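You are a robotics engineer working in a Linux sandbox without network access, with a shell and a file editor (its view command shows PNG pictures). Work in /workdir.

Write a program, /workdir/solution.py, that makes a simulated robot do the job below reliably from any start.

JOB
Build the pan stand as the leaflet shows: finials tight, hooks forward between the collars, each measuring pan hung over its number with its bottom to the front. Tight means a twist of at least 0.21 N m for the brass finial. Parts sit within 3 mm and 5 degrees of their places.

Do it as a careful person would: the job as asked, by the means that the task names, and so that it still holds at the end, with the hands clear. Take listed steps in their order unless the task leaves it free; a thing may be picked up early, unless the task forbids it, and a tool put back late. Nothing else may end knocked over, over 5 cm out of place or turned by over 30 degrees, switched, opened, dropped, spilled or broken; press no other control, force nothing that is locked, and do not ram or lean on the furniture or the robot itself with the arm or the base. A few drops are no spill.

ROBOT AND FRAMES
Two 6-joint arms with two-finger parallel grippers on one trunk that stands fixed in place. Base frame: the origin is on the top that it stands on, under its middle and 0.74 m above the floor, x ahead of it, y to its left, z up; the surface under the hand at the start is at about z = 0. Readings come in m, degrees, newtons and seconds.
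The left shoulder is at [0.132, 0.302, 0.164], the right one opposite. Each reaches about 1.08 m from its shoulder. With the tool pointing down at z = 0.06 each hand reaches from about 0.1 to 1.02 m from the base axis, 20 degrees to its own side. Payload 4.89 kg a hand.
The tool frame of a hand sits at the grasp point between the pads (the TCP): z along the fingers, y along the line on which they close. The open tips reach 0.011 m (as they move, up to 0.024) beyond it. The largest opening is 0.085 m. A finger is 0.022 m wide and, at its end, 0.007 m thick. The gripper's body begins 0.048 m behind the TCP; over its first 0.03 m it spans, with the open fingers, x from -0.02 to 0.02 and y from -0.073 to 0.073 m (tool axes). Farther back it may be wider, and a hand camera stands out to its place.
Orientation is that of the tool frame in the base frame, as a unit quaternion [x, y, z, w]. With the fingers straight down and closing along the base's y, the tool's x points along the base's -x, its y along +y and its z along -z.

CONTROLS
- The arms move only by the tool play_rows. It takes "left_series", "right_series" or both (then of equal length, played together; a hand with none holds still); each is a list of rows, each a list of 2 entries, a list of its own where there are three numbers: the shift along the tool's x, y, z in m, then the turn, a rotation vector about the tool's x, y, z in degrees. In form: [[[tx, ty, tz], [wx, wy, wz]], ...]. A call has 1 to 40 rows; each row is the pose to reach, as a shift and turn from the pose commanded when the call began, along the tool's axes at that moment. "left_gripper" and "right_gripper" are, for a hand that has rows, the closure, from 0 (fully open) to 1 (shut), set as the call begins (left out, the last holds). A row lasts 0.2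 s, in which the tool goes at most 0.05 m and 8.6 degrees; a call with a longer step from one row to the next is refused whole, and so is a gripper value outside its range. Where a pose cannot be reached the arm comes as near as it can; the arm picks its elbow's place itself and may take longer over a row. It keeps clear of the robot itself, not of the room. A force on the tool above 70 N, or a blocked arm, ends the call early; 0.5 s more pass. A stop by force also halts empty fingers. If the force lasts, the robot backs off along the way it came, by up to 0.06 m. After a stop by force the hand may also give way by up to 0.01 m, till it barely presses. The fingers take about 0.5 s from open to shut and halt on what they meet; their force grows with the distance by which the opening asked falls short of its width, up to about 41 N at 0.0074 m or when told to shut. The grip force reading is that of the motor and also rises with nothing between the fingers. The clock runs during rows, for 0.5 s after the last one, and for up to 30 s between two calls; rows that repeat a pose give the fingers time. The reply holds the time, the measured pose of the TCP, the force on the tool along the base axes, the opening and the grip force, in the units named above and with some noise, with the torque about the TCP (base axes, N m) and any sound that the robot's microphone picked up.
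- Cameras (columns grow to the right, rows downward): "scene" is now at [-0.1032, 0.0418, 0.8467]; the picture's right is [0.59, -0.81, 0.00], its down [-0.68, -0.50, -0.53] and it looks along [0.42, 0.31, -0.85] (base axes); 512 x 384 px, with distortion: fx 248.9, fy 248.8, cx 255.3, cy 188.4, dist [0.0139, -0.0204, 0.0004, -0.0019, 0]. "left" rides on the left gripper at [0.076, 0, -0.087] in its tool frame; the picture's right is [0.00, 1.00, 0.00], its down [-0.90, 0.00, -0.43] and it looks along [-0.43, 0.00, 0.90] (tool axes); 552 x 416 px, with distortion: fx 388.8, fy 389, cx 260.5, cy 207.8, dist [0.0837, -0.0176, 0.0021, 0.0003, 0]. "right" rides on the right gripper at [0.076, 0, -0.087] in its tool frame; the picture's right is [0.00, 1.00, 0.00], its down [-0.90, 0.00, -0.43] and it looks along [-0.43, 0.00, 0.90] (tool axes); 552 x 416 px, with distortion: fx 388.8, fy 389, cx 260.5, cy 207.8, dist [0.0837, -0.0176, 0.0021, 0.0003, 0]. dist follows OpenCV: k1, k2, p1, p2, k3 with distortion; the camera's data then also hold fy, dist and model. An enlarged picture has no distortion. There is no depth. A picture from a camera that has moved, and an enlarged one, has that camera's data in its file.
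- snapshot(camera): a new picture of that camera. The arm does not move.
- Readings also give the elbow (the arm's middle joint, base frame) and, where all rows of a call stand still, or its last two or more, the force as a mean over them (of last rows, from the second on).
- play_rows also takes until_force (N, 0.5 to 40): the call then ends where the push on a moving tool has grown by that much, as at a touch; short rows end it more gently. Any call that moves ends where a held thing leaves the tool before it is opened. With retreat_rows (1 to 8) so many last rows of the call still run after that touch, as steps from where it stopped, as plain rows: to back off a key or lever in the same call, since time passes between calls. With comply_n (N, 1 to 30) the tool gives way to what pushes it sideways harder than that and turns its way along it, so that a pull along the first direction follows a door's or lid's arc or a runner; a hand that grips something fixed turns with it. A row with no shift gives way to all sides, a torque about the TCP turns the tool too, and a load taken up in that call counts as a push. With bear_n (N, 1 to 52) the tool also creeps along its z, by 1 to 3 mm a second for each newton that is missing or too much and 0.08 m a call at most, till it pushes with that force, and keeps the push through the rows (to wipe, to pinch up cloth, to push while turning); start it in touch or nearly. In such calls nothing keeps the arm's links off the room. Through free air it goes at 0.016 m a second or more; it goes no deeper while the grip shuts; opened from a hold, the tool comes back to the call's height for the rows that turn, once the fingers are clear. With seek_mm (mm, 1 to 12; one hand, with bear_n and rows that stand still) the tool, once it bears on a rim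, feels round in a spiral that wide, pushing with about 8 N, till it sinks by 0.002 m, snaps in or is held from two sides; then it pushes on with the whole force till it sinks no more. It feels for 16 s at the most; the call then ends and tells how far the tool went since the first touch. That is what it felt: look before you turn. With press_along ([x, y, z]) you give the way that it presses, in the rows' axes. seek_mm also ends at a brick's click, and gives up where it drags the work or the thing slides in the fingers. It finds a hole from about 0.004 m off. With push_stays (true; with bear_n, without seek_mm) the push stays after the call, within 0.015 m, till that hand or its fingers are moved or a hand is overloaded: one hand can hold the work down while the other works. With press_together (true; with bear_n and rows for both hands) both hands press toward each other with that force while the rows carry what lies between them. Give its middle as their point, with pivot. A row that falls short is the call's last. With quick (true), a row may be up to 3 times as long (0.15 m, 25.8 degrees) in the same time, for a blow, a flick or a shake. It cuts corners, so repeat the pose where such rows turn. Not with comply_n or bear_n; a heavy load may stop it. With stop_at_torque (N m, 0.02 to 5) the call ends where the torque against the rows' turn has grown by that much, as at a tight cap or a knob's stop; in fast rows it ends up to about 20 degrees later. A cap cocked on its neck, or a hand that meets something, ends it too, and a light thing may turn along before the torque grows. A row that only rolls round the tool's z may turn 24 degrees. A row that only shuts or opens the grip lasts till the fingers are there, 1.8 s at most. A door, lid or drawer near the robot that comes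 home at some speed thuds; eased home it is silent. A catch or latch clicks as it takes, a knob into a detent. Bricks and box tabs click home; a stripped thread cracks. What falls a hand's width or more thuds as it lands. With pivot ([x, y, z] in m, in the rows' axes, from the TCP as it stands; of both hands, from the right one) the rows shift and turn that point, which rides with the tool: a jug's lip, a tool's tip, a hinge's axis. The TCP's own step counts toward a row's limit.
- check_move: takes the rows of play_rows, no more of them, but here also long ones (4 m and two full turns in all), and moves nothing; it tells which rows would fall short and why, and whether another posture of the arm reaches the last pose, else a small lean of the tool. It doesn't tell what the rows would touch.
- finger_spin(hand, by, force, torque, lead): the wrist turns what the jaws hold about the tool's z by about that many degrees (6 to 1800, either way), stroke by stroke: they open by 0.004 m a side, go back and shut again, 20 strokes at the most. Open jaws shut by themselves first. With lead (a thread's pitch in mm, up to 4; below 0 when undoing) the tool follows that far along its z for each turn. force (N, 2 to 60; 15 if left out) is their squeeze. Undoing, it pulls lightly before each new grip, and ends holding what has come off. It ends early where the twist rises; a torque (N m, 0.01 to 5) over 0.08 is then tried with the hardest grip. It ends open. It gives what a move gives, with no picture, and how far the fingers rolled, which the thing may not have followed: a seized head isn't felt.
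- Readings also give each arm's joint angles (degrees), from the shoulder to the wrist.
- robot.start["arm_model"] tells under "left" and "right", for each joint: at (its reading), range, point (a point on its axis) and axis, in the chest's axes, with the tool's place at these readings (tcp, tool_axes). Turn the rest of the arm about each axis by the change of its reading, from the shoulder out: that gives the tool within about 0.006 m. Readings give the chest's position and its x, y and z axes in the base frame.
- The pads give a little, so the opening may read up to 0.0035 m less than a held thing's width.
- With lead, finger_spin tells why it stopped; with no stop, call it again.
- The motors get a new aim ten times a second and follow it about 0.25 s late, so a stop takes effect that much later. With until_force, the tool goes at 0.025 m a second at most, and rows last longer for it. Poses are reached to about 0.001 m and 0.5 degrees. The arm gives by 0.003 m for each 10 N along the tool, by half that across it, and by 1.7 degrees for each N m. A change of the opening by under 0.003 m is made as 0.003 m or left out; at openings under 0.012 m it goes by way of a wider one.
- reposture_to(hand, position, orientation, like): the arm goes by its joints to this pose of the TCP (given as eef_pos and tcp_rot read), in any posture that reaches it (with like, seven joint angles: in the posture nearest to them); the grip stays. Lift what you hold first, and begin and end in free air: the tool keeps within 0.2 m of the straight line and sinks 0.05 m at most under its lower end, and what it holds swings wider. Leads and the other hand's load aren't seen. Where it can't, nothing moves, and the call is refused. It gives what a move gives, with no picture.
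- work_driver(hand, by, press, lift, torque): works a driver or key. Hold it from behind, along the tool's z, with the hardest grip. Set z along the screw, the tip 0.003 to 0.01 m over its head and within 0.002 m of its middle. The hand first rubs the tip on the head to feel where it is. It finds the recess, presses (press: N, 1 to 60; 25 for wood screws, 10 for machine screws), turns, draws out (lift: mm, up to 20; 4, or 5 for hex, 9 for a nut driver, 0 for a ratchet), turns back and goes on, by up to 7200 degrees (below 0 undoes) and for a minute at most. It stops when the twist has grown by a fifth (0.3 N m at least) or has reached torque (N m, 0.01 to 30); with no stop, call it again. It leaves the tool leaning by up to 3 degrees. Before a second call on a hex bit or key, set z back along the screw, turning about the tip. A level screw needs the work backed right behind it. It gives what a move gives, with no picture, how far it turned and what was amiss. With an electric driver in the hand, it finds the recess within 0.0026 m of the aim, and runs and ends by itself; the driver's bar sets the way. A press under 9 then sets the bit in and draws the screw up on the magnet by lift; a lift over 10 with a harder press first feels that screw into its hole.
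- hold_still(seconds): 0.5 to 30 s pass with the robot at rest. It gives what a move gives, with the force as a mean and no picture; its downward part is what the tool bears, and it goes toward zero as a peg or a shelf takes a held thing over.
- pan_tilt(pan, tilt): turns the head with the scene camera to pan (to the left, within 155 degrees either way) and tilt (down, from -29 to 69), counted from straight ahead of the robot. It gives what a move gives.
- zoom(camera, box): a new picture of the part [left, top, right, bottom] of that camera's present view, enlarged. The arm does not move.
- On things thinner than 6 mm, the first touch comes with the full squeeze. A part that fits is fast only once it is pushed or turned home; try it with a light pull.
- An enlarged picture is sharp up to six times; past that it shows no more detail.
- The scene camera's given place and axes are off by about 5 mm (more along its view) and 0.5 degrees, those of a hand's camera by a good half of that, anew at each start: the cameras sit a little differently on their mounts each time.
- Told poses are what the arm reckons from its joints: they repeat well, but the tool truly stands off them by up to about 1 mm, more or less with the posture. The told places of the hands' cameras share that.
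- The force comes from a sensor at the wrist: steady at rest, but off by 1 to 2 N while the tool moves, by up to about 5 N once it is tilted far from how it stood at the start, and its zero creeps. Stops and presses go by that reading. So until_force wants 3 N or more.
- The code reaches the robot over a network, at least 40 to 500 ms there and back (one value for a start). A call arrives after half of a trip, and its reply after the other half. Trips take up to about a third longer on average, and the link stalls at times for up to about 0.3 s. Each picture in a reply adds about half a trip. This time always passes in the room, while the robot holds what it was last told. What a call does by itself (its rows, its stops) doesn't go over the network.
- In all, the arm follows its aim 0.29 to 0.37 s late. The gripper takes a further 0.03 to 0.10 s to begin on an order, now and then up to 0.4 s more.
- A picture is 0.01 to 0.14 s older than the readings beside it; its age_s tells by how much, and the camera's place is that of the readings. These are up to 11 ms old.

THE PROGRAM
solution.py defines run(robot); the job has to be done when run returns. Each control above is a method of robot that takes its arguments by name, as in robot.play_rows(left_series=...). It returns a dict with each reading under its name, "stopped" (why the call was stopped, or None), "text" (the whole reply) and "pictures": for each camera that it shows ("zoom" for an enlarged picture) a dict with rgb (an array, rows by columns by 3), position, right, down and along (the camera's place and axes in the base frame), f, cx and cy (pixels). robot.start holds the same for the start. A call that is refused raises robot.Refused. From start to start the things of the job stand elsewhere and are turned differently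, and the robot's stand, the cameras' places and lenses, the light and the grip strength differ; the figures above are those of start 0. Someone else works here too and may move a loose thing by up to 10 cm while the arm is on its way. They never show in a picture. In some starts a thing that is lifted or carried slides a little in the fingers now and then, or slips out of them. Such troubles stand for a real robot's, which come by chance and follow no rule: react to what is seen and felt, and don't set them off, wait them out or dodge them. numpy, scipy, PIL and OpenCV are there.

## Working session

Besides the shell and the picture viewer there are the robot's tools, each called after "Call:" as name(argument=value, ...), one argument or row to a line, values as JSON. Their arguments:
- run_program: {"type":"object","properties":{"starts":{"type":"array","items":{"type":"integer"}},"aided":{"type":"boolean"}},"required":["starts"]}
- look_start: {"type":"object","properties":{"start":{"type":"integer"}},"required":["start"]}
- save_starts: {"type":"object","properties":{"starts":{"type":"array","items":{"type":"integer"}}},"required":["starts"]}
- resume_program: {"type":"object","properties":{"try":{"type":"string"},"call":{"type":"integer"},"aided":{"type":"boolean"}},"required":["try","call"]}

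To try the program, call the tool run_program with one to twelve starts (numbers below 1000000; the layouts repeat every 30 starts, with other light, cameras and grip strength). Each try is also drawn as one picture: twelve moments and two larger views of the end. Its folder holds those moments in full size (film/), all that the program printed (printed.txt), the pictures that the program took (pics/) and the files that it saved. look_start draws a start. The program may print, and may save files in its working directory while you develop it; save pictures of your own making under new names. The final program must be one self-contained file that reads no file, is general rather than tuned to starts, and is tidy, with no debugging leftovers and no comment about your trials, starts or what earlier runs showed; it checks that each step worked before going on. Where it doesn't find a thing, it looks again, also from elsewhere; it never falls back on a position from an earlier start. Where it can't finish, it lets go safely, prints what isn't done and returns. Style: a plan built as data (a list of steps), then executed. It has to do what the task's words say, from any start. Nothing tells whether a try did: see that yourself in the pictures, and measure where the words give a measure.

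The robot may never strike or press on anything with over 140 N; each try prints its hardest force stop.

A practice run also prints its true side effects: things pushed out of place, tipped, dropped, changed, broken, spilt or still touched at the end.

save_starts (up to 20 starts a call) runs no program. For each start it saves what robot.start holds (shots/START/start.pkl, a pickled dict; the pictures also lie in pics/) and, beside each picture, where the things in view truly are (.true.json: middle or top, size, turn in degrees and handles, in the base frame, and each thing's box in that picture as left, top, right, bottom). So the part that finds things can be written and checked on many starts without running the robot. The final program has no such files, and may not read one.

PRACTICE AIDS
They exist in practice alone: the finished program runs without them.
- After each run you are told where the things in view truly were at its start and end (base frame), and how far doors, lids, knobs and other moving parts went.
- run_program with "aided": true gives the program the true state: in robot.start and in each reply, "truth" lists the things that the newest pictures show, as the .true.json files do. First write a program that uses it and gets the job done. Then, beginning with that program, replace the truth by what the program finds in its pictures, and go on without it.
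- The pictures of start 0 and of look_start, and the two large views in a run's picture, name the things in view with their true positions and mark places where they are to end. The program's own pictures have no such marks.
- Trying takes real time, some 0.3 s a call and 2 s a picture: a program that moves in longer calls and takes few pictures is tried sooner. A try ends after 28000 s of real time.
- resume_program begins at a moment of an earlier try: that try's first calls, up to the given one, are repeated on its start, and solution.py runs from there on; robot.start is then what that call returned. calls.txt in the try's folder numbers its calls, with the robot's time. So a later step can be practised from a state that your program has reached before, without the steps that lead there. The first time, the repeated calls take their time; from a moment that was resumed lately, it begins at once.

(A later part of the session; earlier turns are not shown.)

```bash
cd /workdir; cat src/50_parts.py src/60_bench.py
```

```text
# ---------------------------------------------------------------- the parts (shapes in mm, places in m)

def square(x, y, half, low, high):
    return block([x - half, y - half, low], [x + half, y + half, high])


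def circle(centre, radius, axis=Z):
    return rod(centre, centre, radius, axis)


def mat(a, b):
    return [block([-a, -b, 12], [a, b, 12]), block([-a - 3, -b - 3, 0], [a + 3, b + 3, 11.9], drawn=False)]


def pan(radius, depth):
    """Origin in the middle of the bottom's outside, z out of it, x along the handle."""
    ring, face = radius + HANDLE, 3 - depth
    return [circle([0, 0, 0], radius - 0.7), rod([0, 0, -depth], [0, 0, -0.8], radius),
            block([radius - 1, -5.5, -depth + 0.1], [ring - 8, 5.5, face - 0.1]),
            rod([ring, 0, -depth], [ring, 0, face], 10.7), circle([ring, 0, face], 6.7), circle([ring, 0, -depth], 6.7)]


HANDLE = 51.9
SOCKETS = (-160, 160)
FLOOR = 0.0213
SEATS = (-108, -36, 36, 108)
WIRE = np.array([[10.5, 0, -14.7], [10.5, 0, -41.7], [21, 0, -49.6], [36.1, 0, -37.6]])
PANS = {'25 ml pan': (19.5, 24.1), '40 ml pan': (22.4, 28.7), '60 ml pan': (25.4, 32.8), '80 ml pan': (28.6, 34.5)}

FOOT_MARKS = [block([34, -145, 22.2], [54.2, 145, 22.2])] + \
             [s for y in SOCKETS for s in (square(0, y, 14.1, 22, 47), square(0, y, 9.6, 47, 47))]
FOOT = [block([-59.7, -184.5, 0], [59.7, 184.5, 21.5])] + FOOT_MARKS
POST = [square(0, 0, 8, 0, 200), rod([0, 0, 199], [0, 0, 220.4], 3.95), circle([0, 0, 222], 3)]
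BAR = [block([-6.85, -171.8, -6.85], [6.85, 171.8, 6.85])] + \
      [block([-8.75, y + d - 1.7, -8.75], [8.75, y + d + 1.7, 8.75]) for y in SEATS for d in (-10.5, 10.5)]
HOLES = [circle([0, y, z], 4.9) for y in SOCKETS for z in (-7, 7)] + [block([-7, -172, -7], [7, 172, 7], drawn=False)]
FINIAL = [rod([0, 0, 4.3], [0, 0, 14.6], 13.1), ball([0, 0, 23.7], 7.7), rod([0, 0, 0], [0, 0, 4.5], 7.5), circle([0, 0, 0], 4),
          rod([0, 0, 14], [0, 0, 19], 5, drawn=False)]
HOOK = [block([-9.4, -6.85, -2], [9.4, 6.85, 0]), block([7.4, -6.8, -22.3], [10, 6.8, -0.5]),
        block([-10, -6.8, -14.4], [-7.4, 6.8, -0.5])] + [rod(a, b, 1.1) for a, b in zip(WIRE, WIRE[1:])]
HOOK_BOARD = mat(135, 115) + [block([-7, -100, 59], [7, 100, 72.8])] + \
             [solid for s in (-1, 1) for solid in (block([-10, s * 100, 12], [10, s * 107.6, 73]), square(-100, s * 50, 14, 12, 36))]
PAN_BOARD = mat(165, 110)
RAIL_BOARD = mat(30, 185) + [block([-25, y - 5, 12], [25, y + 5, 18]) for y in (-72, 72)]


class Part:
    """A thing on the table: its shape, how it is told from others, how it can lie, and where it is.

    levels, yaws and cell set the grid on which it is sought as it lies at first, slack how far a fit may move it.
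    likes are the turns that leave it as it is. pinches are pairs of points (mm) for the pads, the best first.
    lies are the ways to set it down, the most useful first, each with the lean from which it settles into it."""

    def __init__(self, name, shape, telling=None, enough=0.4, levels=(0,), yaws=range(-40, 41, 2), cell=0.004,
                 slack=(8, 8, 1, 0.3, 0.3, 3), likes=(np.eye(3),), pinches=(), lies=()):
        self.name, self.shape, self.telling, self.enough = name, shape, telling, enough
        self.levels, self.yaws, self.cell, self.slack = levels, list(yaws), cell, slack
        self.likes, self.pinches, self.lies = np.array(likes), np.array(pinches) / 1000, list(lies)
        self.skin = np.vstack([solid.edges(np.array([50, 0.3, 0]), 0.004) for solid in shape])[:, :3]
        self.top, self.middle = self.skin[:, 2].max(), (self.skin.min(0) + self.skin.max(0)) / 2
        self.size = np.linalg.norm(self.skin - self.middle, axis=1).max()
        self.base = self.local = self.origin = None
        self.rivals, self.likely, self.tries = [], [], 0

    @property
    def pose(self):
        return self.base.pose @ self.local if self.base else self.local

    @pose.setter
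    def pose(self, pose):
        self.local = self.base.pose.inv() @ pose if self.base else pose

    def rest(self, base, local):
        """Lets the part ride on another one (or on none) at a pose in that one's frame."""
        self.base, self.local = base, local

    def lose(self):
        self.rest(None, None)

    def solids(self, pose=None):
        return [solid.placed(pose or self.pose) for solid in self.shape if solid.half.min() > 0]

    def score(self, views, pose):
        whole = support(views, self.shape, pose)
        return whole if self.telling is None else min(whole, support(views, self.telling, pose))

    def unshifted(self, views, pose):
        """The best of a pose and those that are easily taken for it: a post's ends swapped, the rail's collars mixed up."""
        if self.shape is POST:
            return max((pose, pose @ Pose(0.2 * Z, turn(X, 180))), key=lambda pose: support(views, POST[1:], pose) or 0.18)
        if self.shape is not BAR:
            return pose
        return max((pose @ Pose(y / 1000 * Y) for y in (0, 21, -21, 51, -51, 72, -72, 93, -93)), key=lambda pose: self.score(views, pose))

    def sights(self):
        """Directions from which the part looks different, some 14 degrees apart."""
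        z, a = np.linspace(1, -1, 1500), 2.4 * np.arange(1500)
        kept = np.zeros((0, 3))
        for way in np.c_[np.sqrt(1 - z * z) * np.cos(a), np.sqrt(1 - z * z) * np.sin(a), z]:
            if not np.any(self.likes @ way @ kept.T > 0.97):
                kept = np.vstack([kept, way])
        return kept


def across(middle, way, width):
    return [np.add(middle, side * width / 2 * np.asarray(way)) for side in (-1, 1)]


def kit():
    """All the things of the job, by name."""
    quarters, outward = range(0, 360, 90), turn(Y, 90)
    parts = [Part('foot', FOOT, slack=(8, 8, 0, 0, 0, 3)), Part('hook board', HOOK_BOARD, enough=0.35),
             Part('pan board', PAN_BOARD, enough=0.6), Part('rail board', RAIL_BOARD)]
    parts += [Part('rail', BAR, enough=0.3, levels=(0.009, 0.027), yaws=np.arange(-90, 90, 1.5), cell=0.002,
                   slack=(8, 8, 8, 3, 3, 3), likes=[turn(Y, a) @ turn(X, b) for a in quarters for b in (0, 180)],
                   pinches=[across([0, y, 0], way, 14) for y in (0, -65, 65) for way in (X, Z)], lies=[(np.eye(3), 10)])]
    parts += [Part('post %d' % k, POST, enough=0.35, levels=(0.012,), yaws=range(-45, 45, 6), cell=0.001,
                   slack=(2, 2, 0, 1.5, 1.5, 3), likes=[turn(Z, a) for a in quarters],
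                   pinches=[across([0, 0, z], way, 16) for z in (104, 135, 75) for way in (Y, X)],
                   lies=[(outward.T, 10)]) for k in (1, 2)]
    parts += [Part('finial %d' % k, FINIAL, enough=0.42, levels=(0.012, 0), yaws=[0], cell=0.002,
                   slack=(5, 5, 0, 0, 0, 0), likes=[turn(Z, a) for a in range(0, 360, 3)],
                   pinches=[across([0, 0, 11], turn(Z, a) @ Y, 27.5) for a in (0, 30, -30, 60, -60, 90)]
                   + [across([0, 0, 15.7], Z, 31.4), across([0, 0, 24], Y, 15.4)],
                   lies=[(np.eye(3), 14), (turn(Y, 120) @ turn(Z, 180), 30)]) for k in (1, 2)]
    parts += [Part('hook %d' % k, HOOK, enough=0.25, levels=(0.075,), yaws=range(-20, 21, 4), cell=0.001,
                   slack=(2, 4, 0, 0.3, 1, 2),
                   pinches=[across([0, 0, -6], X, 20), across([0, 0, -7], Y, 14), [[-10, 0, -14.4], [10, 0, 0]]]
                   + [[[x, 0, 0], [22, 0, -51]] for x in (-10, 10)],
                   lies=[(outward @ turn(Z, a), 55) for a in (90, -90)]) for k in (1, 2, 3, 4)]
    pans = [Part(name, pan(radius, depth), pan(radius, depth)[:2], 0.38, (depth / 1000 + 0.012, depth / 1000),
                 range(0, 360, 4), 0.002, (5, 5, 0, 0, 0, 4),
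                 pinches=[across([0, 0, -0.4 * depth], turn(Z, a) @ Y, 2 * radius) for a in range(0, 180, 20)]
                 + [across([0, 0, -depth / 2], Z, depth), across([radius + 20, 0, 1.5 - depth], Y, 11)],
                 lies=[(turn(Z, 180), 40)] + [(outward @ turn(Z, a), 15) for a in (80, -80, 115, -115)] + [(turn(Z, 90) @ turn(X, 180), 30)])
            for name, (radius, depth) in PANS.items()]
    for part in pans:
        part.rivals = [other for other in pans if other is not part]
    return {part.name: part for part in parts + pans}


# ---------------------------------------------------------------- knowing where things are

def camera_over(point, distance, lean=0.0, side=0.0, roll=0.0):
    """The tool pose whose camera looks at a point from above, leaning toward a side (degrees from +x)."""
    camera = Pose(point + distance * Z, turn(Z, roll) @ np.array([Y, X, -Z]).T)
    return camera.turned(turn(Z, side) @ Y, lean, point) @ CAMERA.inv()


class Bench:
    """The hand, its camera, and all that is known about the things on the table."""

    def __init__(self, robot):
        self.robot, self.parts = robot, kit()
        self.foot, self.rail = self.parts['foot'], self.parts['rail']
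        self.boards = [self.parts[name] for name in ('rail board', 'hook board', 'pan board')]
        self.posts, self.hooks = ([part for part in self.parts.values() if part.shape is shape] for shape in (POST, HOOK))
        self.fixtures = [block([-900, -2000, -900], [900, 2000, 0]), block([-160, -40, 0], [0, 40, 900]),
                         block([-900, 0, 720], [100, 2000, 800])]
        self.wall = self.held = self.grip = None
        self.overviews, self.before, self.blocked, self.idle = [], [], [], []
        self.hand = Hand(robot, 'left', Pose([0.6, 0.15, 0.55], down(-25, -55)), self.obstacles)
        self.other = Hand(robot, 'right', Pose([0.48, -0.45, 0.33], down(0)), self.obstacles)
        self.lens = View(robot.start['pictures']['left'])
        self.mount = self.hand.pose.inv() @ self.lens.pose

    def obstacles(self, but=()):
        placed = [part for part in self.parts.values() if part.pose is not None and part not in (self.held, *but)]
        return self.fixtures + self.idle + [solid for part in placed for solid in part.solids()]

    def finger_room(self, tool, opening, but=()):
        """The gap round the fingers at a pose."""
        obstacles, fingers = self.obstacles(but), finger_balls(opening)
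        near = list(itertools.compress(obstacles, distances(obstacles, tool.p) < 0.14))
        return leeway(near + obstacles[:1], tool @ fingers[:, :3], fingers[:, 3])

    def room(self, tool, opening, but=()):
        """The room round the arm at a pose. The fingers may come closer than the rest."""
        q = self.hand.kin.solve(tool)
        if q is None or any(np.dot(tool.gap(other), [1, 0.0003]) < near for other, near in self.blocked):
            return -1.0
        return float(min(self.hand.kin.clearance(q, self.obstacles(but))[0], 0.008 + 2.5 * self.finger_room(tool, opening, but)))

    def look(self, at=None):
        """A picture from the hand's camera, enlarged round some points if they are given."""
        tool = self.hand.pose
        if at is None:
            picture = self.robot.snapshot(camera='left')['pictures']['left']
        else:
            pixels = self.lens.project(at, tool @ self.mount)
            low, high = pixels.min(0), pixels.max(0)
            half = self.lens.size / 2 * np.clip(((high - low + 24) / self.lens.size).max(), 0.25, 0.98)
            middle = np.clip((low + high) / 2, half, self.lens.size - half)
            picture = self.robot.zoom(camera='left', box=np.r_[middle - half, middle + half].round().tolist())['pictures']['zoom']
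        view = View(picture, tool @ self.mount, finger_screens(tool, self.hand.opening))
        view.tool = tool
        return view

    def look_from(self, tools, at=None):
        """A picture from the first of some tool poses that the arm can get to and from, with the fingers free to move, or None."""
        for tool in tools:
            if self.room(tool, self.hand.opening) > ROOM \
                    and all(self.finger_room(tool, opening) > 0.005 for opening in (0, 0.03, 0.06, FULL_OPENING)) \
                    and self.hand.route(tool) and self.hand.route(self.hand.home, start=tool):
                self.hand.go(tool, within=0.03)
                return self.look(at)
        return None

    def look_at(self, point, distance, roll=0.0):
        """A picture of a place, from as nearly above as the arm can get, or None."""
        leans = [(0, 0)] + list(itertools.product((15, 28, 42), (0, -45, -90, 45, 90, 180)))
        return self.look_from(camera_over(np.array(point, float), share * distance, *lean, roll + more)
                              for more in (0, 60, -60) for lean in leans for share in (1, 0.82))

    def refit(self, part, views, slack=None, pivot=(0, 0, 0)):
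        """Brings a part's pose up to date if the pictures show it about there. A pan's wall mirrors what
        it stands on and may show no edges."""
        pose = fit(views, part.shape, part.pose, slack or part.slack, frame=Pose(part.pose @ pivot))
        if part.score(views, pose) < part.enough * (0.68 if part.rivals else 1) or self.outdone(part, views, pose):
            return False
        part.pose = pose
        return True

    def floor(self, points):
        """The height of the foot, the board or the table under points."""
        slabs = [part.solids()[0] for part in self.parts.values() if not part.lies and part.pose is not None]
        under = distances(slabs, points * [1, 1, 0] + 0.006 * Z) < 0
        return (under.T * [slab.pose.p[2] + slab.half[2] for slab in slabs]).T.max(0)

    def outdone(self, part, views, pose):
        """Whether the same kind of part in another size fits a place better."""
        for other in part.rivals:
            guess = pose.shifted((other.levels[0] - part.levels[0]) * max(pose.R[2, 2], 0) * Z)
            if other.score(views, fit(views, other.shape, guess, part.slack, spreads=(0.4, 0, 0))) > part.score(views, pose):
                return True
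        return False

    def spot(self, part, views, centre, reach):
        """Searches pictures for a part within reach of a place."""
        twins = [other.pose.p for other in self.parts.values()
                 if other.shape is part.shape and other is not part and other.pose is not None]
        size = part.size + np.hypot(*part.middle[:2])
        scanners = [Scanner(views, Pose([*centre[:2], z]), reach, size, part.cell) for z in part.levels]
        guesses = [guess for scanner in scanners for _, guess in scanner.scan(part.shape, part.yaws, 4)]
        poses = [fit(views, part.shape, guess, part.slack, spreads=(0.4, 0, 0)) for guess in guesses]
        poses = [part.unshifted(views, pose) for pose in poses if all(np.linalg.norm(pose.p - twin) > 0.012 for twin in twins)
                 and (len(part.levels) == 1 or part is self.rail or abs(pose.p[2] - min(part.levels) - self.floor(pose.p)) < 0.008)]
        scores = np.array([part.score(views, pose) for pose in poses])
        for k in np.argsort(-scores):
            if scores[k] >= part.enough and not self.outdone(part, views, poses[k]):
                part.pose = poses[k]
                return True
        return False

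    def search(self, part, centre=None, reach=0.15):
        """Looks for a part round a place (its last one if none is given), from one side after another."""
        centre = np.array([*(part.pose.p if centre is None else centre)[:2], part.levels[0] + part.top])
        distance = 0.42 - centre[2] if part.cell > 0.001 else 0.2
        for offset in ((0.04, 0, 0), (0.12, 0, 0), (0.02, 0.11, 0), (0.02, -0.11, 0), (-0.06, 0, 0)):
            view = self.look_at(centre + np.array(offset) * distance / 0.4, distance)
            if view and self.spot(part, [view], centre, reach):
                return view
        raise Trouble('the %s is not to be seen' % part.name)

    def park_right_arm(self):
        if self.other.line(self.other.home, 0.16):
            raise Trouble('the right arm is still in the way')
        self.idle = self.other.solids()

    def change_hands(self):
        """Parks the hand at work and lets the other one take over."""
        self.hand.go(self.hand.home, opening=FULL_OPENING)
        self.hand, self.other, self.idle = self.other, self.hand, self.hand.solids()

    def find_wall(self):
        """The wall behind the robot meets the table in a dark line."""
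        xs, ys = np.arange(-0.42, -0.16, 0.002), np.arange(-0.55, -0.1, 0.005)
        grid = np.stack([*np.meshgrid(xs, ys, indexing='ij'), np.zeros((len(xs), len(ys)))], -1)
        for pan in (-110, -125, -95):
            self.robot.pan_tilt(pan=pan, tilt=69)
            view = View(self.robot.snapshot(camera='scene')['pictures']['scene'])
            shade = np.median(view.sample(view.rgb, view.project(grid)).mean(2), axis=1)
            dip = 1 - shade[7:-7] / np.minimum(shade[:-14], shade[14:])
            if dip.max() > 0.1:
                self.wall = xs[7 + dip.argmax()] + 0.004
                self.fixtures.append(block([-900, -2000, 0], [self.wall * 1000, 2000, 2000]))
                self.robot.pan_tilt(pan=32, tilt=52)
                return
        raise Trouble('the wall behind the arm is not to be seen')

    def survey(self):
        """Finds the boards and the foot, and on the boards the parts."""
        parts, x = self.parts, self.wall + 0.63
        views = [view for view in (self.look_at([x, y, 0], 0.42) for y in (0.4, 0.14)) if view]
        self.find(parts['hook board'], views, [x, 0.12], 0.2)
        board = parts['hook board']
        for k, y in enumerate((0.05, -0.05), 1):
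            parts['post %d' % k].rest(board, Pose([-0.1, y, 0.012]))
        for k, y in enumerate((-0.072, -0.024, 0.024, 0.072), 1):
            parts['hook %d' % k].rest(board, Pose([0, y, 0.075]))
        for k, y in enumerate((-0.05, 0.05), 1):
            self.find(parts['finial %d' % k], views, board.pose @ [0.095, y, 0], 0.05)
        views += [view for view in (self.look_at(p, 0.42) for p in ([x + 0.1, 0.5, 0], [x, 0.8, 0])) if view]
        self.find(self.foot, views, [x - 0.08, 0.47], (0.16, 0.22))
        self.find(self.rail, views, [x + 0.08, 0.5], (0.15, 0.22))
        self.find(parts['rail board'], views, [x + 0.08, self.foot.pose.p[1]], (0.1, 0.12))
        self.find(parts['pan board'], views, [x, 0.82], 0.2)
        board = parts['pan board'].pose
        edge = [board.p[0] - 0.205, 0.54, 0]
        self.fixtures += [block([-120, 0, 0], [0, 1000, 300]).placed(Pose(edge, turn(Y, -25))),
                          block([-600, 0, 0], [-125, 1000, 272]).placed(Pose(edge))]
        for name in PANS:
            self.spot(parts[name], views, board.p, (0.22, 0.18))
        self.overviews = views

    def find(self, part, views, centre, reach):
        if not self.spot(part, views, centre, reach):
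            self.search(part, centre, np.add(reach, 0.08))

    def calibrate(self):
        """Learns how the camera really sits on the hand, from pictures of a socket with the hand rolled."""
        for y in (-0.16, 0.16, -0.16):
            place = self.foot.pose @ [0.05, 0.62 * y, 0]
            place[0] = max(place[0], self.wall + 0.6)
            stances = [(0.25, -10), (0.25, 110), (0.15, 140), (0.15, 30), (0.15, -80), (0.25, -130)]
            shifts = [(x, aside, up) for x, aside in ((0, 0), (0.05, 0), (0.05, -0.04), (0.09, -0.06)) for up in (0, 0.05)]
            views = [self.look_from(Pose(place + z * Z + shift, down(yaw)) for shift in shifts) for z, yaw in stances]
            views = [view for view in views if view]
            if len(views) < 4:
                continue
            every, pose = views + self.overviews, self.foot.pose
            pose = fit(every, FOOT, pose.levelled(), [5, 5, 0, 0, 0, 1], [3, 3, 6, 0.4, 0.4, 0.4], (1, 0.5, 0.2))
            pose = fit(every, FOOT_MARKS, pose, [3, 3, 0, 0, 0, 1], [3, 3, 3, 0.4, 0.4, 0.4], (0.1, 0, 0))
            if min(support([view], FOOT_MARKS, pose) for view in views) > 0.4:
                self.mount, self.foot.pose = views[0].tool.inv() @ views[0].pose, pose
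                for part in self.parts.values():
                    if part in self.boards:
                        part.pose = part.pose.levelled()
                        self.refit(part, self.overviews, self.foot.slack)
                    elif part.base is None and part.pose is not None and part is not self.foot:
                        self.refit(part, self.overviews)
                return
            self.overviews = [self.search(self.foot)]
        raise Trouble('the pictures of the foot do not agree')
```

```bash
cd /workdir; cat src/65_finding.py; sed -n 1,230p src/70_handling.py
```

```text
# ---------------------------------------------------------------- finding what has fallen or been moved

def tumble(part, views, point):
    """Poses, any way up and near a point, at which a part's edges lie on those in some pictures."""
    cell, poses = 0.001 if part.size < 0.04 else 0.002, []
    yaws, sights = np.arange(0, 360, np.degrees(3.4 * cell / part.size)), part.sights()
    for view in views[:2]:
        frame = Pose(point, onto(Z, view.pose.p - point))
        scanner = Scanner([view], frame, 0.018 + 0.25 * part.size, part.size, cell)
        found = [scanner.scan(part.shape, yaws, 1, Pose(R=onto(way, Z)) @ Pose(-part.middle))[0] for way in sights]
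        guesses = []
        for _, guess in sorted(found, key=lambda pair: -pair[0]):
            if len(guesses) < 14 and all(guess.gap(other)[1] > 20 for other in guesses):
                guesses.append(guess)
        poses += [fit(views, part.shape, guess, (2, 2, 9, 7, 7, 0.12 / part.size), spreads=(1, 0.3, 0),
                      frame=Pose(guess @ part.middle, frame.R)) for guess in guesses]
    poses = sorted((part.unshifted(views, pose) for pose in poses), key=lambda pose: -part.score(views, pose))
    return [fit(views, part.shape, pose, (2, 2, 2, 4, 4, 4), spreads=(0.6, 0.3, 0, 0), frame=Pose(pose @ part.middle))
            for pose in poses[:7]]


class Finder(Bench):

    def loose(self, but=None):
        """The parts of the stand, bar the foot, whose places are known."""
        return [part for part in self.parts.values() if part.lies and part.pose is not None and part is not but]

    def look_round(self):
        """Takes pictures of the whole table, to tell later what has changed on it."""
        first, last = (self.parts[name].pose.p[1] for name in ('hook board', 'pan board'))
        points = np.linspace([self.wall + 0.63, last, 0], [self.wall + 0.63, first - 0.1, 0], 6)
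        self.hand.grip(FULL_OPENING)
        views = [self.look_from(camera_over(point, distance, lean) for lean in (9 + 11 * (k % 2), 28, 0) for distance in (0.42, 0.37))
                 for k, point in enumerate(points)]
        self.before = [view for view in views if view] or self.before

    def review(self, views):
        """Notes which of the things on the table have been knocked aside."""
        for part in self.parts.values():
            if part.pose is not None and part.base is None and part.cell > 0.001 and angle(part.pose.R[:, 2], Z) < 5:
                old = part.pose
                if self.refit(part, views) or self.spot(part, views, old.p, 0.08 if part.lies else 0.04):
                    part.pose = part.pose if np.dot(old.gap(part.pose), [1, 0.001]) > 0.003 else old

    def changes(self, part):
        """Takes those pictures anew; returns them and the places where something of a part's size has turned up,
        each with whether that is plain to see."""
        xs, ys = np.arange(0.12, self.wall + 0.82, 0.003), np.arange(-0.3, 1.15, 0.003)
        grid = np.stack(np.meshgrid(xs, ys, [0], indexing='ij'), -1)[:, :, 0]
        grid[..., 2] = self.floor(grid) + 0.013
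        self.hand.grip(FULL_OPENING)
        pairs = [(old, view) for old in self.before for view in [self.look_from([old.tool])] if view]
        views, news, seen = [view for _, view in pairs], np.zeros(grid.shape[:2]), np.zeros(grid.shape[:2])
        bodies = [other.pose @ other.skin for other in self.loose(part)]
        self.review(views)
        bodies += [other.pose @ other.skin for other in self.loose(part)]
        for old, view in pairs:
            fingers = [screen.edges(view.pose.p, 0.02)[:, :3] for screen in view.screens]
            pixels, bare = view.project(grid), view.bare(bodies + fingers)
            news += view.inside(pixels) * view.sample(cv2.blur(view.news(old) * bare, (3, 3)), pixels)
            seen += view.inside(pixels) * view.sample(bare, pixels)
        news, places = news / (seen + 0.5), []
        for _ in range(7):
            place = grid[np.unravel_index(cv2.GaussianBlur(news, (0, 0), min(part.size, 0.06) / 0.006).argmax(), news.shape)]
            for _ in range(6):
                near = np.linalg.norm(grid - place, axis=2) < 1.15 * part.size + 0.005
                place = np.average(grid[near], 0, news[near] + 1e-9)
            print('   change', place, round(news[near].sum(), 1))
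            if news[near].sum() > 5:
                places.append((place, news[near].sum() > 18))
            news[near] = 0
        return views, places

    def study(self, part, point):
        """The score and the pose of a part near a point, any way up or in a likely pose, from pictures from three sides."""
        near, views = np.clip(3.2 * part.size, 0.19, 0.4), []
        screens = [solid for other in self.loose(part) for solid in other.solids()] + self.parts['hook board'].solids()[1:]
        leans = [(0, 0)] + list(itertools.product((30, 15, 45), (-70, 70, 0, -35, 35, -120, 120)))
        tools = [camera_over(point, distance, *lean, roll) for distance in sorted({near, max(near, 0.3), 0.41})
                 for lean in leans for roll in (0, 60, -60)]
        tools.sort(key=lambda tool: any(screen.hides(point[None], tool @ CAMERA.p)[0] for screen in screens))
        self.hand.grip(FULL_OPENING)
        for _ in range(3):
            view = self.look_from((tool for tool in tools if all(angle(tool @ CAMERA.p - point, view.pose.p - point) > 24 for view in views)),
                                  point + 0.4 * near * np.array([X, Y, -X, -Y]))
            if view:
                view.screens += screens
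                views.append(view)

        def merit(pose, likely):
            gap = leeway(self.obstacles([part]), pose @ part.skin)
            taken = any(np.linalg.norm(pose @ part.middle - other.pose @ other.middle) < 0.012 for other in self.loose(part))
            odd = 0.15 * (gap > 0.005) + 0.3 * (gap < -0.004)
            shown = 1 - np.mean([np.any([screen.hides(pose @ part.skin, view.pose.p) for screen in screens], 0) for view in views])
            score = min(part.score(views, pose), 1.4 * crosswise(views, part.shape, pose))
            return score * min(shown / 0.55, 1) + (0.05 if likely else -odd) - taken, pose

        if len(views) < 2:
            return 0, None
        for board in self.boards:
            if sum(len(agreement(view, board.shape, board.pose)) for view in views) > 250 and board.score(views, board.pose) < 0.3:
                self.refit(board, views)
        seeds = [pose for pose in part.likely if np.linalg.norm(pose @ part.middle - point) < 0.05]
        seeds = [fit(views, part.shape, pose, (4, 6, 3, 4, 6, 4), frame=Pose(pose @ part.middle)) for pose in seeds]
        fits = [merit(part.unshifted(views, pose), True) for pose in seeds]
        for rise, enough in ((0, 0.55), (0.025, 0.4)):
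            if not any(score > enough for score, _ in fits):
                fits += [merit(pose, False) for pose in tumble(part, views, point + rise * Z)]
        return max(fits, key=lambda pair: pair[0])

    def accept(self, part, pose):
        """Notes a pose, with the part's x upward or else forward if it is alike all round, and trued if it lies flat."""
        middle, R = pose @ part.middle, max(pose.R @ part.likes, key=lambda R: R[:, 0] @ [0.2, 0, 1])
        if part.size < 0.1 and angle(R[:, 2], Z) < 4:
            R = onto(R[:, 2], Z) @ R
        part.rest(None, Pose(middle - R @ part.middle, R))

    def locate(self, part, hint=None):
        """Finds a part again: near a hinted pose, where the table has changed, where it was or was to go, or round about."""
        def places():
            if hint is not None:
                part.likely.insert(0, hint)
                yield hint @ part.middle, True
            views[:], changed = self.changes(part)
            yield from changed
            yield from ((pose @ part.middle, False) for pose in part.likely if pose is not hint)
            if part.origin is not None and part.cell > 0.001 and self.spot(part, views, part.origin.p, 0.16):
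                yield part.pose @ part.middle, False

        best, views = (0, None), []
        part.lose()
        for place, plain in places():
            part.lose()
            score, pose = self.study(part, place)
            if score > max(best[0], 0.33 if plain else 0.43):
                best = score, pose
            if best[0] > 0.43:
                break
        if best[1] is None:
            raise Trouble('the %s is not to be found' % part.name)
        self.accept(part, best[1])
        self.before = views or self.before


# ---------------------------------------------------------------- taking and carrying

HOVER = 0.06
FORK = 0.008


def backed(tool, by):
    return tool @ Pose(-by * Z)


def leaning(part, place, grip, most):
    """A part's pose at a place, leant by up to some degrees so that the tool that holds it stands more upright."""
    z = (place @ grip.inv()).R[:, 2]
    pose = place.turned(unit(np.cross(z, -Z) + 1e-9), min(most, angle(z, -Z)), place @ part.middle)
    return pose.shifted(((place @ part.skin)[:, 2].min() - (pose @ part.skin)[:, 2].min()) * Z)


class Handler(Finder):
    """Takes parts up, carries them and lets them go."""

    def choose(self, part, grips, goals=(), but=(), pose=None):
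        """Of some grips (the tool's pose in a part's frame, the opening), the first with ample room
        to take the part where it is (or at a pose) and to bring it to its goals."""
        rooms, pose = [], pose or part.pose
        for grip, opening in grips:
            tool = pose @ grip
            room = min(self.room(tool, opening, [part]), self.room(backed(tool, HOVER), opening), 0.016)
            if room > 0:
                room = min([room] + [self.room(goal @ grip, opening, [part, *but]) for goal in goals])
            if room == 0.016 and self.hand.route(backed(tool, HOVER), opening):
                return grip, opening
            rooms.append(room * (room < 0.016))
        for k in np.argsort(-np.array(rooms), kind='stable')[:6]:
            grip, opening = grips[k]
            if rooms[k] > 0.008 and self.hand.route(backed(pose @ grip, HOVER), opening):
                return grip, opening
        return None

    def close_in(self, tool, near=0.0012):
        """Moves the open fingers the last stretch to a pose. If they meet something, no pose near it is tried again."""
        hand = self.hand
        hand.line(backed(tool, 0.025), 0.05, until_force=8)
        hand.line(tool, 0.03, until_force=6)
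        if hand.pose.gap(tool)[0] < 0.003:
            return True
        self.blocked.append((tool, near))
        hand.line(backed(tool, HOVER))
        return False

    def reach(self, part, grips, goals=(), but=(), slack=None):
        """Brings the open fingers round a part, looking on the way whether it is still there."""
        hand = self.hand
        for _ in range(7):
            if part.pose is None:
                self.locate(part)
            choice = self.choose(part, grips(), goals, but)
            if choice is None:
                self.rearrange(part, lambda pose: self.choose(part, grips(), goals, but, pose))
                continue
            grip, opening = choice
            hand.go(backed(part.pose @ grip, HOVER), opening=opening)
            part.origin, part.likely, views = part.pose, [part.pose, *goals[:1]], [self.look()]
            if not self.refit(part, views, slack):
                if part.lies:
                    part.lose()
                    raise Trouble('the %s is not where it was' % part.name)
                self.search(part)
            elif part.pose.gap(part.origin)[0] < 0.008:
                hand.line(backed(part.pose @ grip, 0.03))
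                views.append(self.look())
                if not (self.refit(part, views[1:], slack) and self.refit(part, views, slack)):
                    hand.line(backed(hand.aim, HOVER))
                elif self.close_in(part.pose @ grip):
                    return choice
        raise Trouble('the fingers did not get round the %s' % part.name)

    def take(self, part, grips, width, goals=(), but=(), lift=0.05, slack=None):
        """Takes a part and lifts it; afterwards self.grip is its pose in the hand."""
        hand = self.hand
        if self.held is part:
            return
        for _ in range(3):
            grip, opening = self.reach(part, grips, goals, but, slack)
            if -0.0035 < hand.grip(0) - width < 0.002:
                self.hold(part, grip.inv())
                part.origin = part.pose
                hand.line(hand.aim.shifted(lift * Z), 0.04)
                return
            hand.grip(opening)
            hand.line(backed(hand.aim, HOVER))
        raise Trouble('the %s would not be gripped' % part.name)

    def pinches(self, part):
        """Ways to pinch a part as it lies. Each has a cost, the pose of the finger tips, that pose once the pads
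        have turned the part square to them, and the width."""
        skews = [turn(axis, degrees) for axis, degrees in ((X, 0), (Z, 24), (Z, -24), (X, 22), (X, -22))]
        for skew, (rank, ends), side, tilt in itertools.product(skews, enumerate(part.pinches), (1, -1), range(-55, 67, 11)):
            a, b = part.pose @ ends
            y, width = side * unit(b - a), np.linalg.norm(b - a)
            z = unit(y * y[2] - Z + 1e-9)
            square = Pose((a + b) / 2, np.array([np.cross(y, z), y, z]).T @ turn(Y, tilt))
            approach = square @ Pose(R=skew)
            if abs(approach.R[2, 1]) < 0.62 and self.room(backed(approach, 0.05), width + 0.012, [part]) > 0.008:
                yield 25 * (skew is not skews[0]) + 1.2 * rank + 0.3 * abs(tilt) + 30 * abs(y[2]), approach, square, width

    def clear_opening(self, part, tool, width, shift, margin):
        """An opening with which the fingers, shifted along their closing line, get round a part with a margin; or None."""
        def gap(opening, tool):
            bulk = np.vstack([finger_balls(opening), self.hand.kin.palm])
            return leeway(part.solids(), tool @ bulk[:, :3], bulk[:, 3])

        shifted = tool @ Pose(shift * Y)
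        if gap(width, tool) < -0.003 or self.room(shifted, width, [part]) < 0.008:
            return None
        for opening in (min(width + more, FULL_OPENING) for more in (0.016, 0.01, 0.006)):
            if gap(opening, shifted) > 0.0008 + margin / 3 \
                    and all(self.room(backed(shifted, by), opening, [part]) > 0.008 + 2.5 * margin for by in (0, 0.015, HOVER)):
                return opening
        return None

    def places(self, part):
        """Where a part may be set down: for each way to lie, the most useful first, some poses and the lean it allows."""
        board, obstacles = self.parts['hook board'].pose, self.obstacles([part])
        points = [board @ [0.09, y, 0] for y in (-0.04, 0.03)]
        points += [[self.wall + x, board.p[1] - y, 0] for y in (0.19, 0.24) for x in (0.69, 0.62)]
        if part.rivals:
            points = [self.parts['pan board'].pose @ [x, y, 0] for x in (0.06, 0) for y in (0, -0.05, 0.05)] + points

        def spread(R):
            for yaw, point in itertools.product((0, -30, 30, -60, 60, -90, 90, 180), points):
                pose = flat(point, yaw) @ Pose(R=R) @ Pose(-part.middle)
                skin = pose @ part.skin
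                floor = self.floor(np.vstack([skin + 0.012 * way for way in (X, -X, Y, -Y)]))
                pose = pose.shifted((floor.max() - skin[:, 2].min()) * Z)
                gap = leeway(obstacles, skin * [1, 1, 0] + 0.03 * Z)
                far, degrees = pose.gap(part.pose)
                if np.ptp(floor) == 0 and skin[:, 0].max() < self.wall + 0.79 and gap > 0.015 and (far > 0.02 or degrees > 40):
                    yield pose

        if part is self.rail:
            roll = Pose(R=turn(Y, -90 * (part.pose.R[2, 0] > 0.7)))
            yield [self.parts['rail board'].pose @ flat([0, 0, 0.025], yaw) @ roll for yaw in (0, 180)], 0
            return
        if part.shape is HOOK:
            bar = [board @ flat([0, y, 0.075], yaw) for yaw in (0, 180) for y in (-0.024, -0.072, 0.024, 0.072)]
            yield [pose for pose in bar if all(other.pose.gap(pose)[0] > 0.022 for other in self.loose(part))], 0
        for R, lean in part.lies + [(part.pose.R, 25)]:
            yield list(spread(R)), lean

    def plan_move(self, part, ready):
        """A pinch, its opening, the way up, the pose to let go at and, if the part is then ready, its pose then."""
        hand, pinches, ready = self.hand, list(self.pinches(part)), functools.lru_cache(None)(ready)
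        offsets = [(0, 0), (0.003, 0), (-0.003, 0), (0, 0.003), (0, -0.003)]

        @functools.lru_cache(None)
        def opening_at(approach, width, aside, shift, depth, margin):
            return self.clear_opening(part, approach @ Pose([aside, 0, depth - finger_tip(width)]), width, shift, margin)

        def holds(place, lean, margin):
            """The pinches with room to take the part and, as far as the floor goes, to set it down."""
            def strain(pinch):
                tilt = angle(place.R @ part.pose.R.T @ pinch[2].R[:, 2], -Z) - lean
                return pinch[0] + 0.3 * max(tilt, 0) + max(tilt - 50, 0)

            for _, approach, square, width in sorted(pinches, key=strain):
                if any(approach.gap(tool)[1] < 18 for tool in trapped):
                    continue
                bulk = np.vstack([finger_balls(width), hand.kin.palm + [0, 0, 0, 0.01]])
                for depth, (aside, shift) in itertools.product((0.008, 0.005, 0.0025, 0), offsets):
                    tip = Pose([aside, 0, depth - finger_tip(width)])
                    grip = (square @ tip).inv() @ part.pose
                    there = leaning(part, place, grip, lean) @ grip.inv()
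                    if ((there @ bulk[:, :3])[:, 2] - bulk[:, 3]).min() > self.floor(place.p) - 0.002 \
                            and opening_at(approach, width, aside, shift, depth, margin):
                        yield approach @ tip.shifted(shift * Y), grip, width, opening_at(approach, width, aside, shift, depth, margin)
                        break

        def comes_free(shift):
            skin, obstacles = part.pose @ part.skin, self.obstacles([part])
            return leeway(obstacles, skin + np.linspace(0.008 * Z, shift, 6)[:, None]) > min(leeway(obstacles, skin), 0) - 0.002

        def carries(tool, grip, width, opening, pose):
            """The pose to lift the part to, if there is a way to the pinch and from it to a pose."""
            load = np.vstack([solid.bulk() for solid in part.solids(grip)])
            if not hand.route(backed(tool, HOVER), opening):
                return None
            self.held = part
            lifts = (tool.shifted(0.035 * Z), backed(tool, 0.04).shifted(0.012 * Z), tool.shifted([0.04, 0, 0.012]))
            lift = next((lift for lift in lifts if self.room(lift, width) > 0.009 and comes_free(lift.p - tool.p)
                         and hand.route(pose.shifted(0.035 * Z) @ grip.inv(), width, lift, load)), None)
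            self.held = None
            return lift

        for rank, (places, most) in enumerate(self.places(part)):
            trapped = []
            for margin, lean in itertools.product((0.002, 0.0004), sorted({0, most / 2, most})) if places else ():
                for tool, grip, width, opening in itertools.islice(holds(places[0], lean, margin), 8):
                    for place in places:
                        pose = leaning(part, place, grip, lean)
                        goal = pose.shifted(0.003 * Z) @ grip.inv()
                        if all(self.room(over, opening, [part]) > 0.01 for over in (goal, goal.shifted(0.035 * Z), backed(goal, 0.04))) \
                                and (rank or ready(place)):
                            lift = carries(tool, grip, width, opening, pose)
                            if lift:
                                return tool, grip, width, opening, lift, pose, None if rank else place
                            trapped.append(tool)
                            break
        return None

    def openness(self, part, pose):
        """A figure for how easily a part could be taken at a pose: the gap round it, and the ways to it that have room."""
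        centre = pose @ part.pinches[0].mean(0)
        floor, leans = self.floor(centre), [np.eye(3)] + [turn(turn(Z, side) @ Y, 33) for side in range(0, 360, 45)]
        tools = [backed(Pose([*centre[:2], floor + 0.025], lean @ down(yaw)), 0.022) for lean in leans for yaw in range(0, 360, 90)]
        gap = leeway(self.obstacles([part]), pose @ part.skin * [1, 1, 0] + (floor + 0.011) * Z)
        return 300 * max(gap, 0) + 2 * np.sqrt(sum(self.room(tool, 0.04, [part]) > 0.01 for tool in tools))

    def strokes(self, part, heading, far):
        """Strokes with the finger tips that slide a part toward a heading as far as there is room, or as is asked."""
        centre, way, fingers = part.pose @ part.pinches[0].mean(0), turn(Z, heading) @ X, finger_balls(FORK)
        leans = [np.eye(3)] + [turn(turn(Z, side) @ Y, lean) for lean in (20, 35, 50, 62) for side in range(0, 360, 30)]
        beside = [solid for solid in self.obstacles([part]) if solid.pose.p[2] + solid.half[2] > self.floor(centre) + 0.003]
        centre = max((centre + by * np.cross(Z, way) for by in (0, 0.007, -0.007)), key=lambda p: min(leeway(beside, p[None]), 0.018))

        def roomy(tool):
            return self.room(tool, FORK, [part]) > 0.011

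        for yaw, lean in itertools.product((0, 180, 90, -90), leans):
```

```bash
cd /workdir; sed -n 231,460p src/70_handling.py
```

```text
            tool = Pose(R=lean @ down(heading + yaw))
            tips = np.array(sorted(tool @ fingers[:, :3], key=lambda tip: tip[2])[:6])
            tool = tool.shifted([*(centre - tips.mean(0))[:2], self.floor(centre) + 0.0065 - tips[0, 2]])
            for back in np.arange(0.008, 0.06, 0.003):
                descent = [backed(tool.shifted(-back * way), by) for by in (0, 0.015, 0.03, HOVER)]
                if leeway(part.solids(), [pose @ fingers[:, :3] for pose in descent], fingers[:, 3]) > 0.002:
                    stops = (descent[0].shifted(gone * way) for gone in np.arange(0.013, far + 0.004, 0.01))
                    stops = list(itertools.takewhile(roomy, stops))[1:] if all(map(roomy, descent)) else []
                    yield from [(descent[0], stop) for stop in stops[-3:] if roomy(backed(stop, HOVER))][-1:]
                    break

    def plan_sweep(self, part):
        """The two ends of a stroke that brings a part to, or at least toward, a place with more room; or None."""
        centre, obstacles, skin = part.pose @ part.pinches[0].mean(0), self.obstacles([part]), part.pose @ part.skin
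        floor, goals = self.floor(centre), []
        skin[:, 2] = np.maximum(skin[:, 2], floor + 0.005)
        tight = min(leeway(obstacles, skin), 0) - 0.002

        def passable(shift):
            return self.floor(centre + shift) == floor and 0.1 < (centre + shift)[0] < self.wall + 0.75 \
                and leeway(obstacles, skin + shift) > tight

        for heading in range(0, 360, 15):
            shifts = list(itertools.takewhile(passable, np.outer(np.arange(1, 21) / 100, turn(Z, heading) @ X)))[1::2]
            ends = [(self.openness(part, part.pose.shifted(shift)), np.linalg.norm(shift)) for shift in shifts]
            goals += sorted((merit - 12 * far, heading, far) for merit, far in ends)[-1:]
        best, plan = self.openness(part, part.pose) + 0.3, None
        for merit, heading, far in sorted(goals, reverse=True):
            for start, end in self.strokes(part, heading, far) if merit > best else ():
                worth = merit - 25 * (far + 0.003 - start.gap(end)[0])
                if worth > best + 0.01 and self.hand.route(backed(start, HOVER), FORK):
                    best, plan = worth, (start, end)
        return plan

    def gone(self, part):
        """Whether a part that ought to be in plain view is not there."""
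        view = self.look()
        view.screens += self.obstacles([part])
        pose = fit([view], part.shape, part.pose, (1.5, 1.5, 1, 2, 2, 2), frame=Pose(part.pose @ part.middle))
        return len(agreement(view, part.shape, pose)) > 40 and support([view], part.shape, pose) < 0.2

    def approach(self, part, tool, opening):
        """Brings the fingers to a pose by a part that lies anyhow, and tells whether that worked."""
        hand = self.hand
        hand.go(backed(tool, HOVER), opening=opening, within=0.03)
        if hand.pose.gap(backed(tool, HOVER))[0] > 0.002:
            self.blocked.append((tool, 0.012))
        elif hand.name == 'left' and self.gone(part):
            self.blocked.append((tool, 0.0012))
        else:
            return self.close_in(tool, 0.006)
        return False

    def move(self, part, tool, grip, width, opening, lift, pose, place):
        """Carries out a planned move, and returns the pose to look for the part at unless it is known."""
        hand = self.hand
        print('   move', hand.name, part.name, part.pose, 'tool', tool, 'to', pose, 'tool', pose @ grip.inv(), width, place)
        part.origin, part.likely = part.pose, [part.pose, pose]
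        if not self.approach(part, tool, opening):
            return part.pose
        if hand.grip(0) < 0.5 * width:
            self.blocked.append((tool, 0.006))
            self.let_go(opening)
            return part.pose
        self.hold(part, grip)
        hand.line(tool.shifted(0.008 * Z), 0.04)
        hand.line(lift, 0.04)
        hand.go(pose.shifted(0.035 * Z) @ grip.inv(), 0.12)
        self.set_down(pose)
        self.let_go(opening)
        part.pose = place or pose
        return None if place else pose

    def sweep(self, part, start, end):
        """Carries out a planned stroke, and returns the pose to look for the part at."""
        hand = self.hand
        print('   sweep', hand.name, part.name, part.pose, 'tool', start, 'by', end.p - start.p)
        part.origin, part.likely = part.pose, [part.pose]
        if self.approach(part, start, FORK):
            hand.line(end, 0.025, until_force=10)
            print('   swept', hand.pose.p - start.p, hand.force, hand.torque)
            part.pose = part.pose.shifted(hand.pose.p - start.p)
            hand.line(hand.aim.shifted(0.003 * unit(start.p - end.p)))
            self.let_go(FORK)
            self.blocked.append((start, 0.006))
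        return part.pose

    def plan_rescue(self, part, ready):
        """What the hand at work can do to get a part out of where it lies: a move, else a stroke, else None."""
        for planner, action in ((lambda: self.plan_move(part, ready), self.move), (lambda: self.plan_sweep(part), self.sweep)):
            plan = planner()
            if plan:
                return lambda: action(part, *plan)
        return None

    def fetch(self, part):
        """Lets the other hand bring a part into the open."""
        self.change_hands()
        try:
            rescue = self.plan_rescue(part, lambda pose: False)
            if rescue is None:
                part.origin, part.likely = part.pose, [part.pose]
                part.lose()
                raise Trouble('there is no room to take the %s' % part.name)
            return rescue()
        finally:
            if self.hand.load is not None:
                self.put_back()
            self.change_hands()

    def rearrange(self, part, ready):
        """Picks a part up any way and sets it down in the open, turned as far as one move can toward how it is needed."""
        rescue = self.plan_rescue(part, ready)
        hint = rescue() if rescue else self.fetch(part)
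        if hint is not None:
            self.locate(part, hint)

    def drag(self, part, grips, width, goal):
        """Slides a part over the table toward a pose and looks where it has got to."""
        hand = self.hand
        _, opening = self.reach(part, lambda: grips)
        if abs(hand.grip(0) - width) < 0.004:
            self.held, self.grip = part, hand.aim.inv() @ part.pose
            self.put(goal(), 0.04)
        self.let_go(opening)
        part.pose = part.pose.levelled()
        view = self.look_at(part.pose.p, 0.38)
        if not (view and self.refit(part, [view])):
            self.search(part)

    def hold(self, part, grip):
        self.held, self.grip, self.blocked = part, grip, []
        part.rest(None, part.pose)
        self.hand.load = np.vstack([solid.bulk() for solid in part.solids(grip)])

    def forget(self):
        """Notes that the held part has fallen."""
        self.held.lose()
        self.held = self.grip = self.hand.load = None
        self.hand.grip(FULL_OPENING)

    def bring(self, pose):
        """Carries the held part to a pose over the stand, staying low over the table for as long as it can.
        A hook, which topples backward if it falls, is kept well in front."""
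        hand, tool = self.hand, pose @ self.grip.inv()
        fronts = sorted((0.1, 0.115, 0.13, 0.148), reverse=self.held.shape is HOOK)
        if tool.gap(hand.aim)[0] < 0.12 or self.held.shape is POST:
            fronts = []
        for x, y, R in itertools.product(fronts, (0, 0.06 * np.sign(hand.aim.p[1] - tool.p[1])), (hand.aim.R, tool.R)):
            low = Pose([self.foot.pose.p[0] + x, tool.p[1] + y, hand.aim.p[2]], R)
            legs = self.room(low, hand.opening) > ROOM and hand.route(low)
            if legs and max(stop.p[2] for stop in hand.kin.poses([leg[1] for leg in legs])) < low.p[2] + 0.07 \
                    and hand.route(tool, start=low):
                hand.go(low, 0.12)
                break
        hand.go(tool, 0.12)

    def put(self, pose, speed=0.03, **options):
        """Moves the held part straight to a pose."""
        return self.hand.line(pose @ self.grip.inv(), speed, **options)

    def lower(self, pose, force=8):
        """Lowers the held part till it bears on something, and returns how far above a pose that is."""
        self.put(pose.shifted(-(0.003 + 0.0003 * force) * Z), 0.02, until_force=force)
        return (self.hand.pose @ self.grip).p[2] - pose.p[2]

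    def set_down(self, pose):
        """Lowers the held part to a pose, by a way on which the long leg of a hook finds the front of a bar."""
        forward = turn(Z, pose.yaw) @ X
        for aside in (0, 0.0015, -0.0015, 0.003, -0.003):
            for x, z in ((0.0015, 0.03), (0.0015, 0.0185), (0, 0.0175)):
                self.put(pose.shifted((aside + x) * forward + z * Z), 0.02, until_force=6)
            short = self.lower(pose.shifted(aside * forward), 8)
            print('   short', short, self.hand.force)
            if short < 0.008 or self.held.shape is not HOOK or pose.p[2] < 0.07:
                return
            self.hand.line(self.hand.aim.shifted((0.03 - short) * Z), 0.03)
        raise Trouble('the %s does not go over the bar' % self.held.name)

    def put_back(self):
        """Sets the held part down where it was taken from or, with no way there, right under the hand."""
        hand, part = self.hand, self.held
        over = part.origin.shifted(0.04 * Z) @ self.grip.inv()
        if hand.route(over):
            hand.go(over, 0.12)
        here = hand.pose @ self.grip
        self.lower(here.shifted((part.origin.p[2] - here.p[2]) * Z), 5)
        self.let_go(min(hand.opening + 0.014, FULL_OPENING))
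        if part.pose.gap(part.origin)[0] > 0.005:
            part.lose()

    def let_go(self, opening, back=HOVER):
        hand = self.hand
        if self.held:
            self.held.pose = hand.pose @ self.grip
        self.held = self.grip = hand.load = None
        hand.grip(opening)
        ways = [backed(hand.aim, share * back) for share in (1, 0.85, 0.7, 0.55)]
        hand.line(next((way for way in ways if self.room(way, opening) > ROOM), ways[-1]), 0.06)

    def inspect(self, stops, slack, detail=None, sags=(0.004, 0.009), enough=0.36):
        """Carries the held part to two poses and returns pictures of what lies beyond it.

        It also measures how the part sits between the pads, within some slack (as for fit, with z along the line of
        sight and y along the closing line). The part's edges are those that stay put from one pose to the other."""
        hand, part, seen = self.hand, self.held, []
        for move, stop in zip((self.bring, self.put), stops):
            move(stop)
            seen.append([self.look()] + ([] if detail is None else [self.look(hand.pose @ self.grip @ detail)]))
        views, held = seen[1], hand.pose @ self.grip
        for view, twin in zip(views, seen[0]):
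            view.twin = twin
        starts = [held.shifted(-sag * Z) for sag in (0, *sags)]
        if part.shape is POST and hand.opening < 0.012:
            # It has slid down and dangles by its stud, which the pads' corners pinch from behind: it cannot swing forward.
            turns, studs = itertools.product((0, -6, 6), (0, 8), (0, -20, 20)), hand.pose @ [[-0.007, 0, 0.014], [-0.012, 0, 0.027]]
            starts = [Pose(stud, held.R @ turn(by, 1)) @ Pose(-0.215 * Z) for by in turns for stud in studs]
            slack = (3, 1, 4, 2, 4, 3)
        poses = [fit(views, part.shape, start, slack, frame=hand.pose @ Pose(0.018 * Z, turn(Y, -36))) for start in starts]
        pose = max(poses, key=lambda pose: part.score(views, pose) + 0.06 * (pose is poses[0]) - (pose.p[0] > held.p[0] + 0.015))
        if part.score(views, pose) < enough:
            raise Trouble('the %s is not in the fingers as it should be' % part.name)
        self.hold(part, hand.pose.inv() @ pose)
        views = seen[0] + seen[1]
        for view in views:
            view.twin, view.screens = None, view.screens + part.solids(view.tool @ self.grip)
        return views
```

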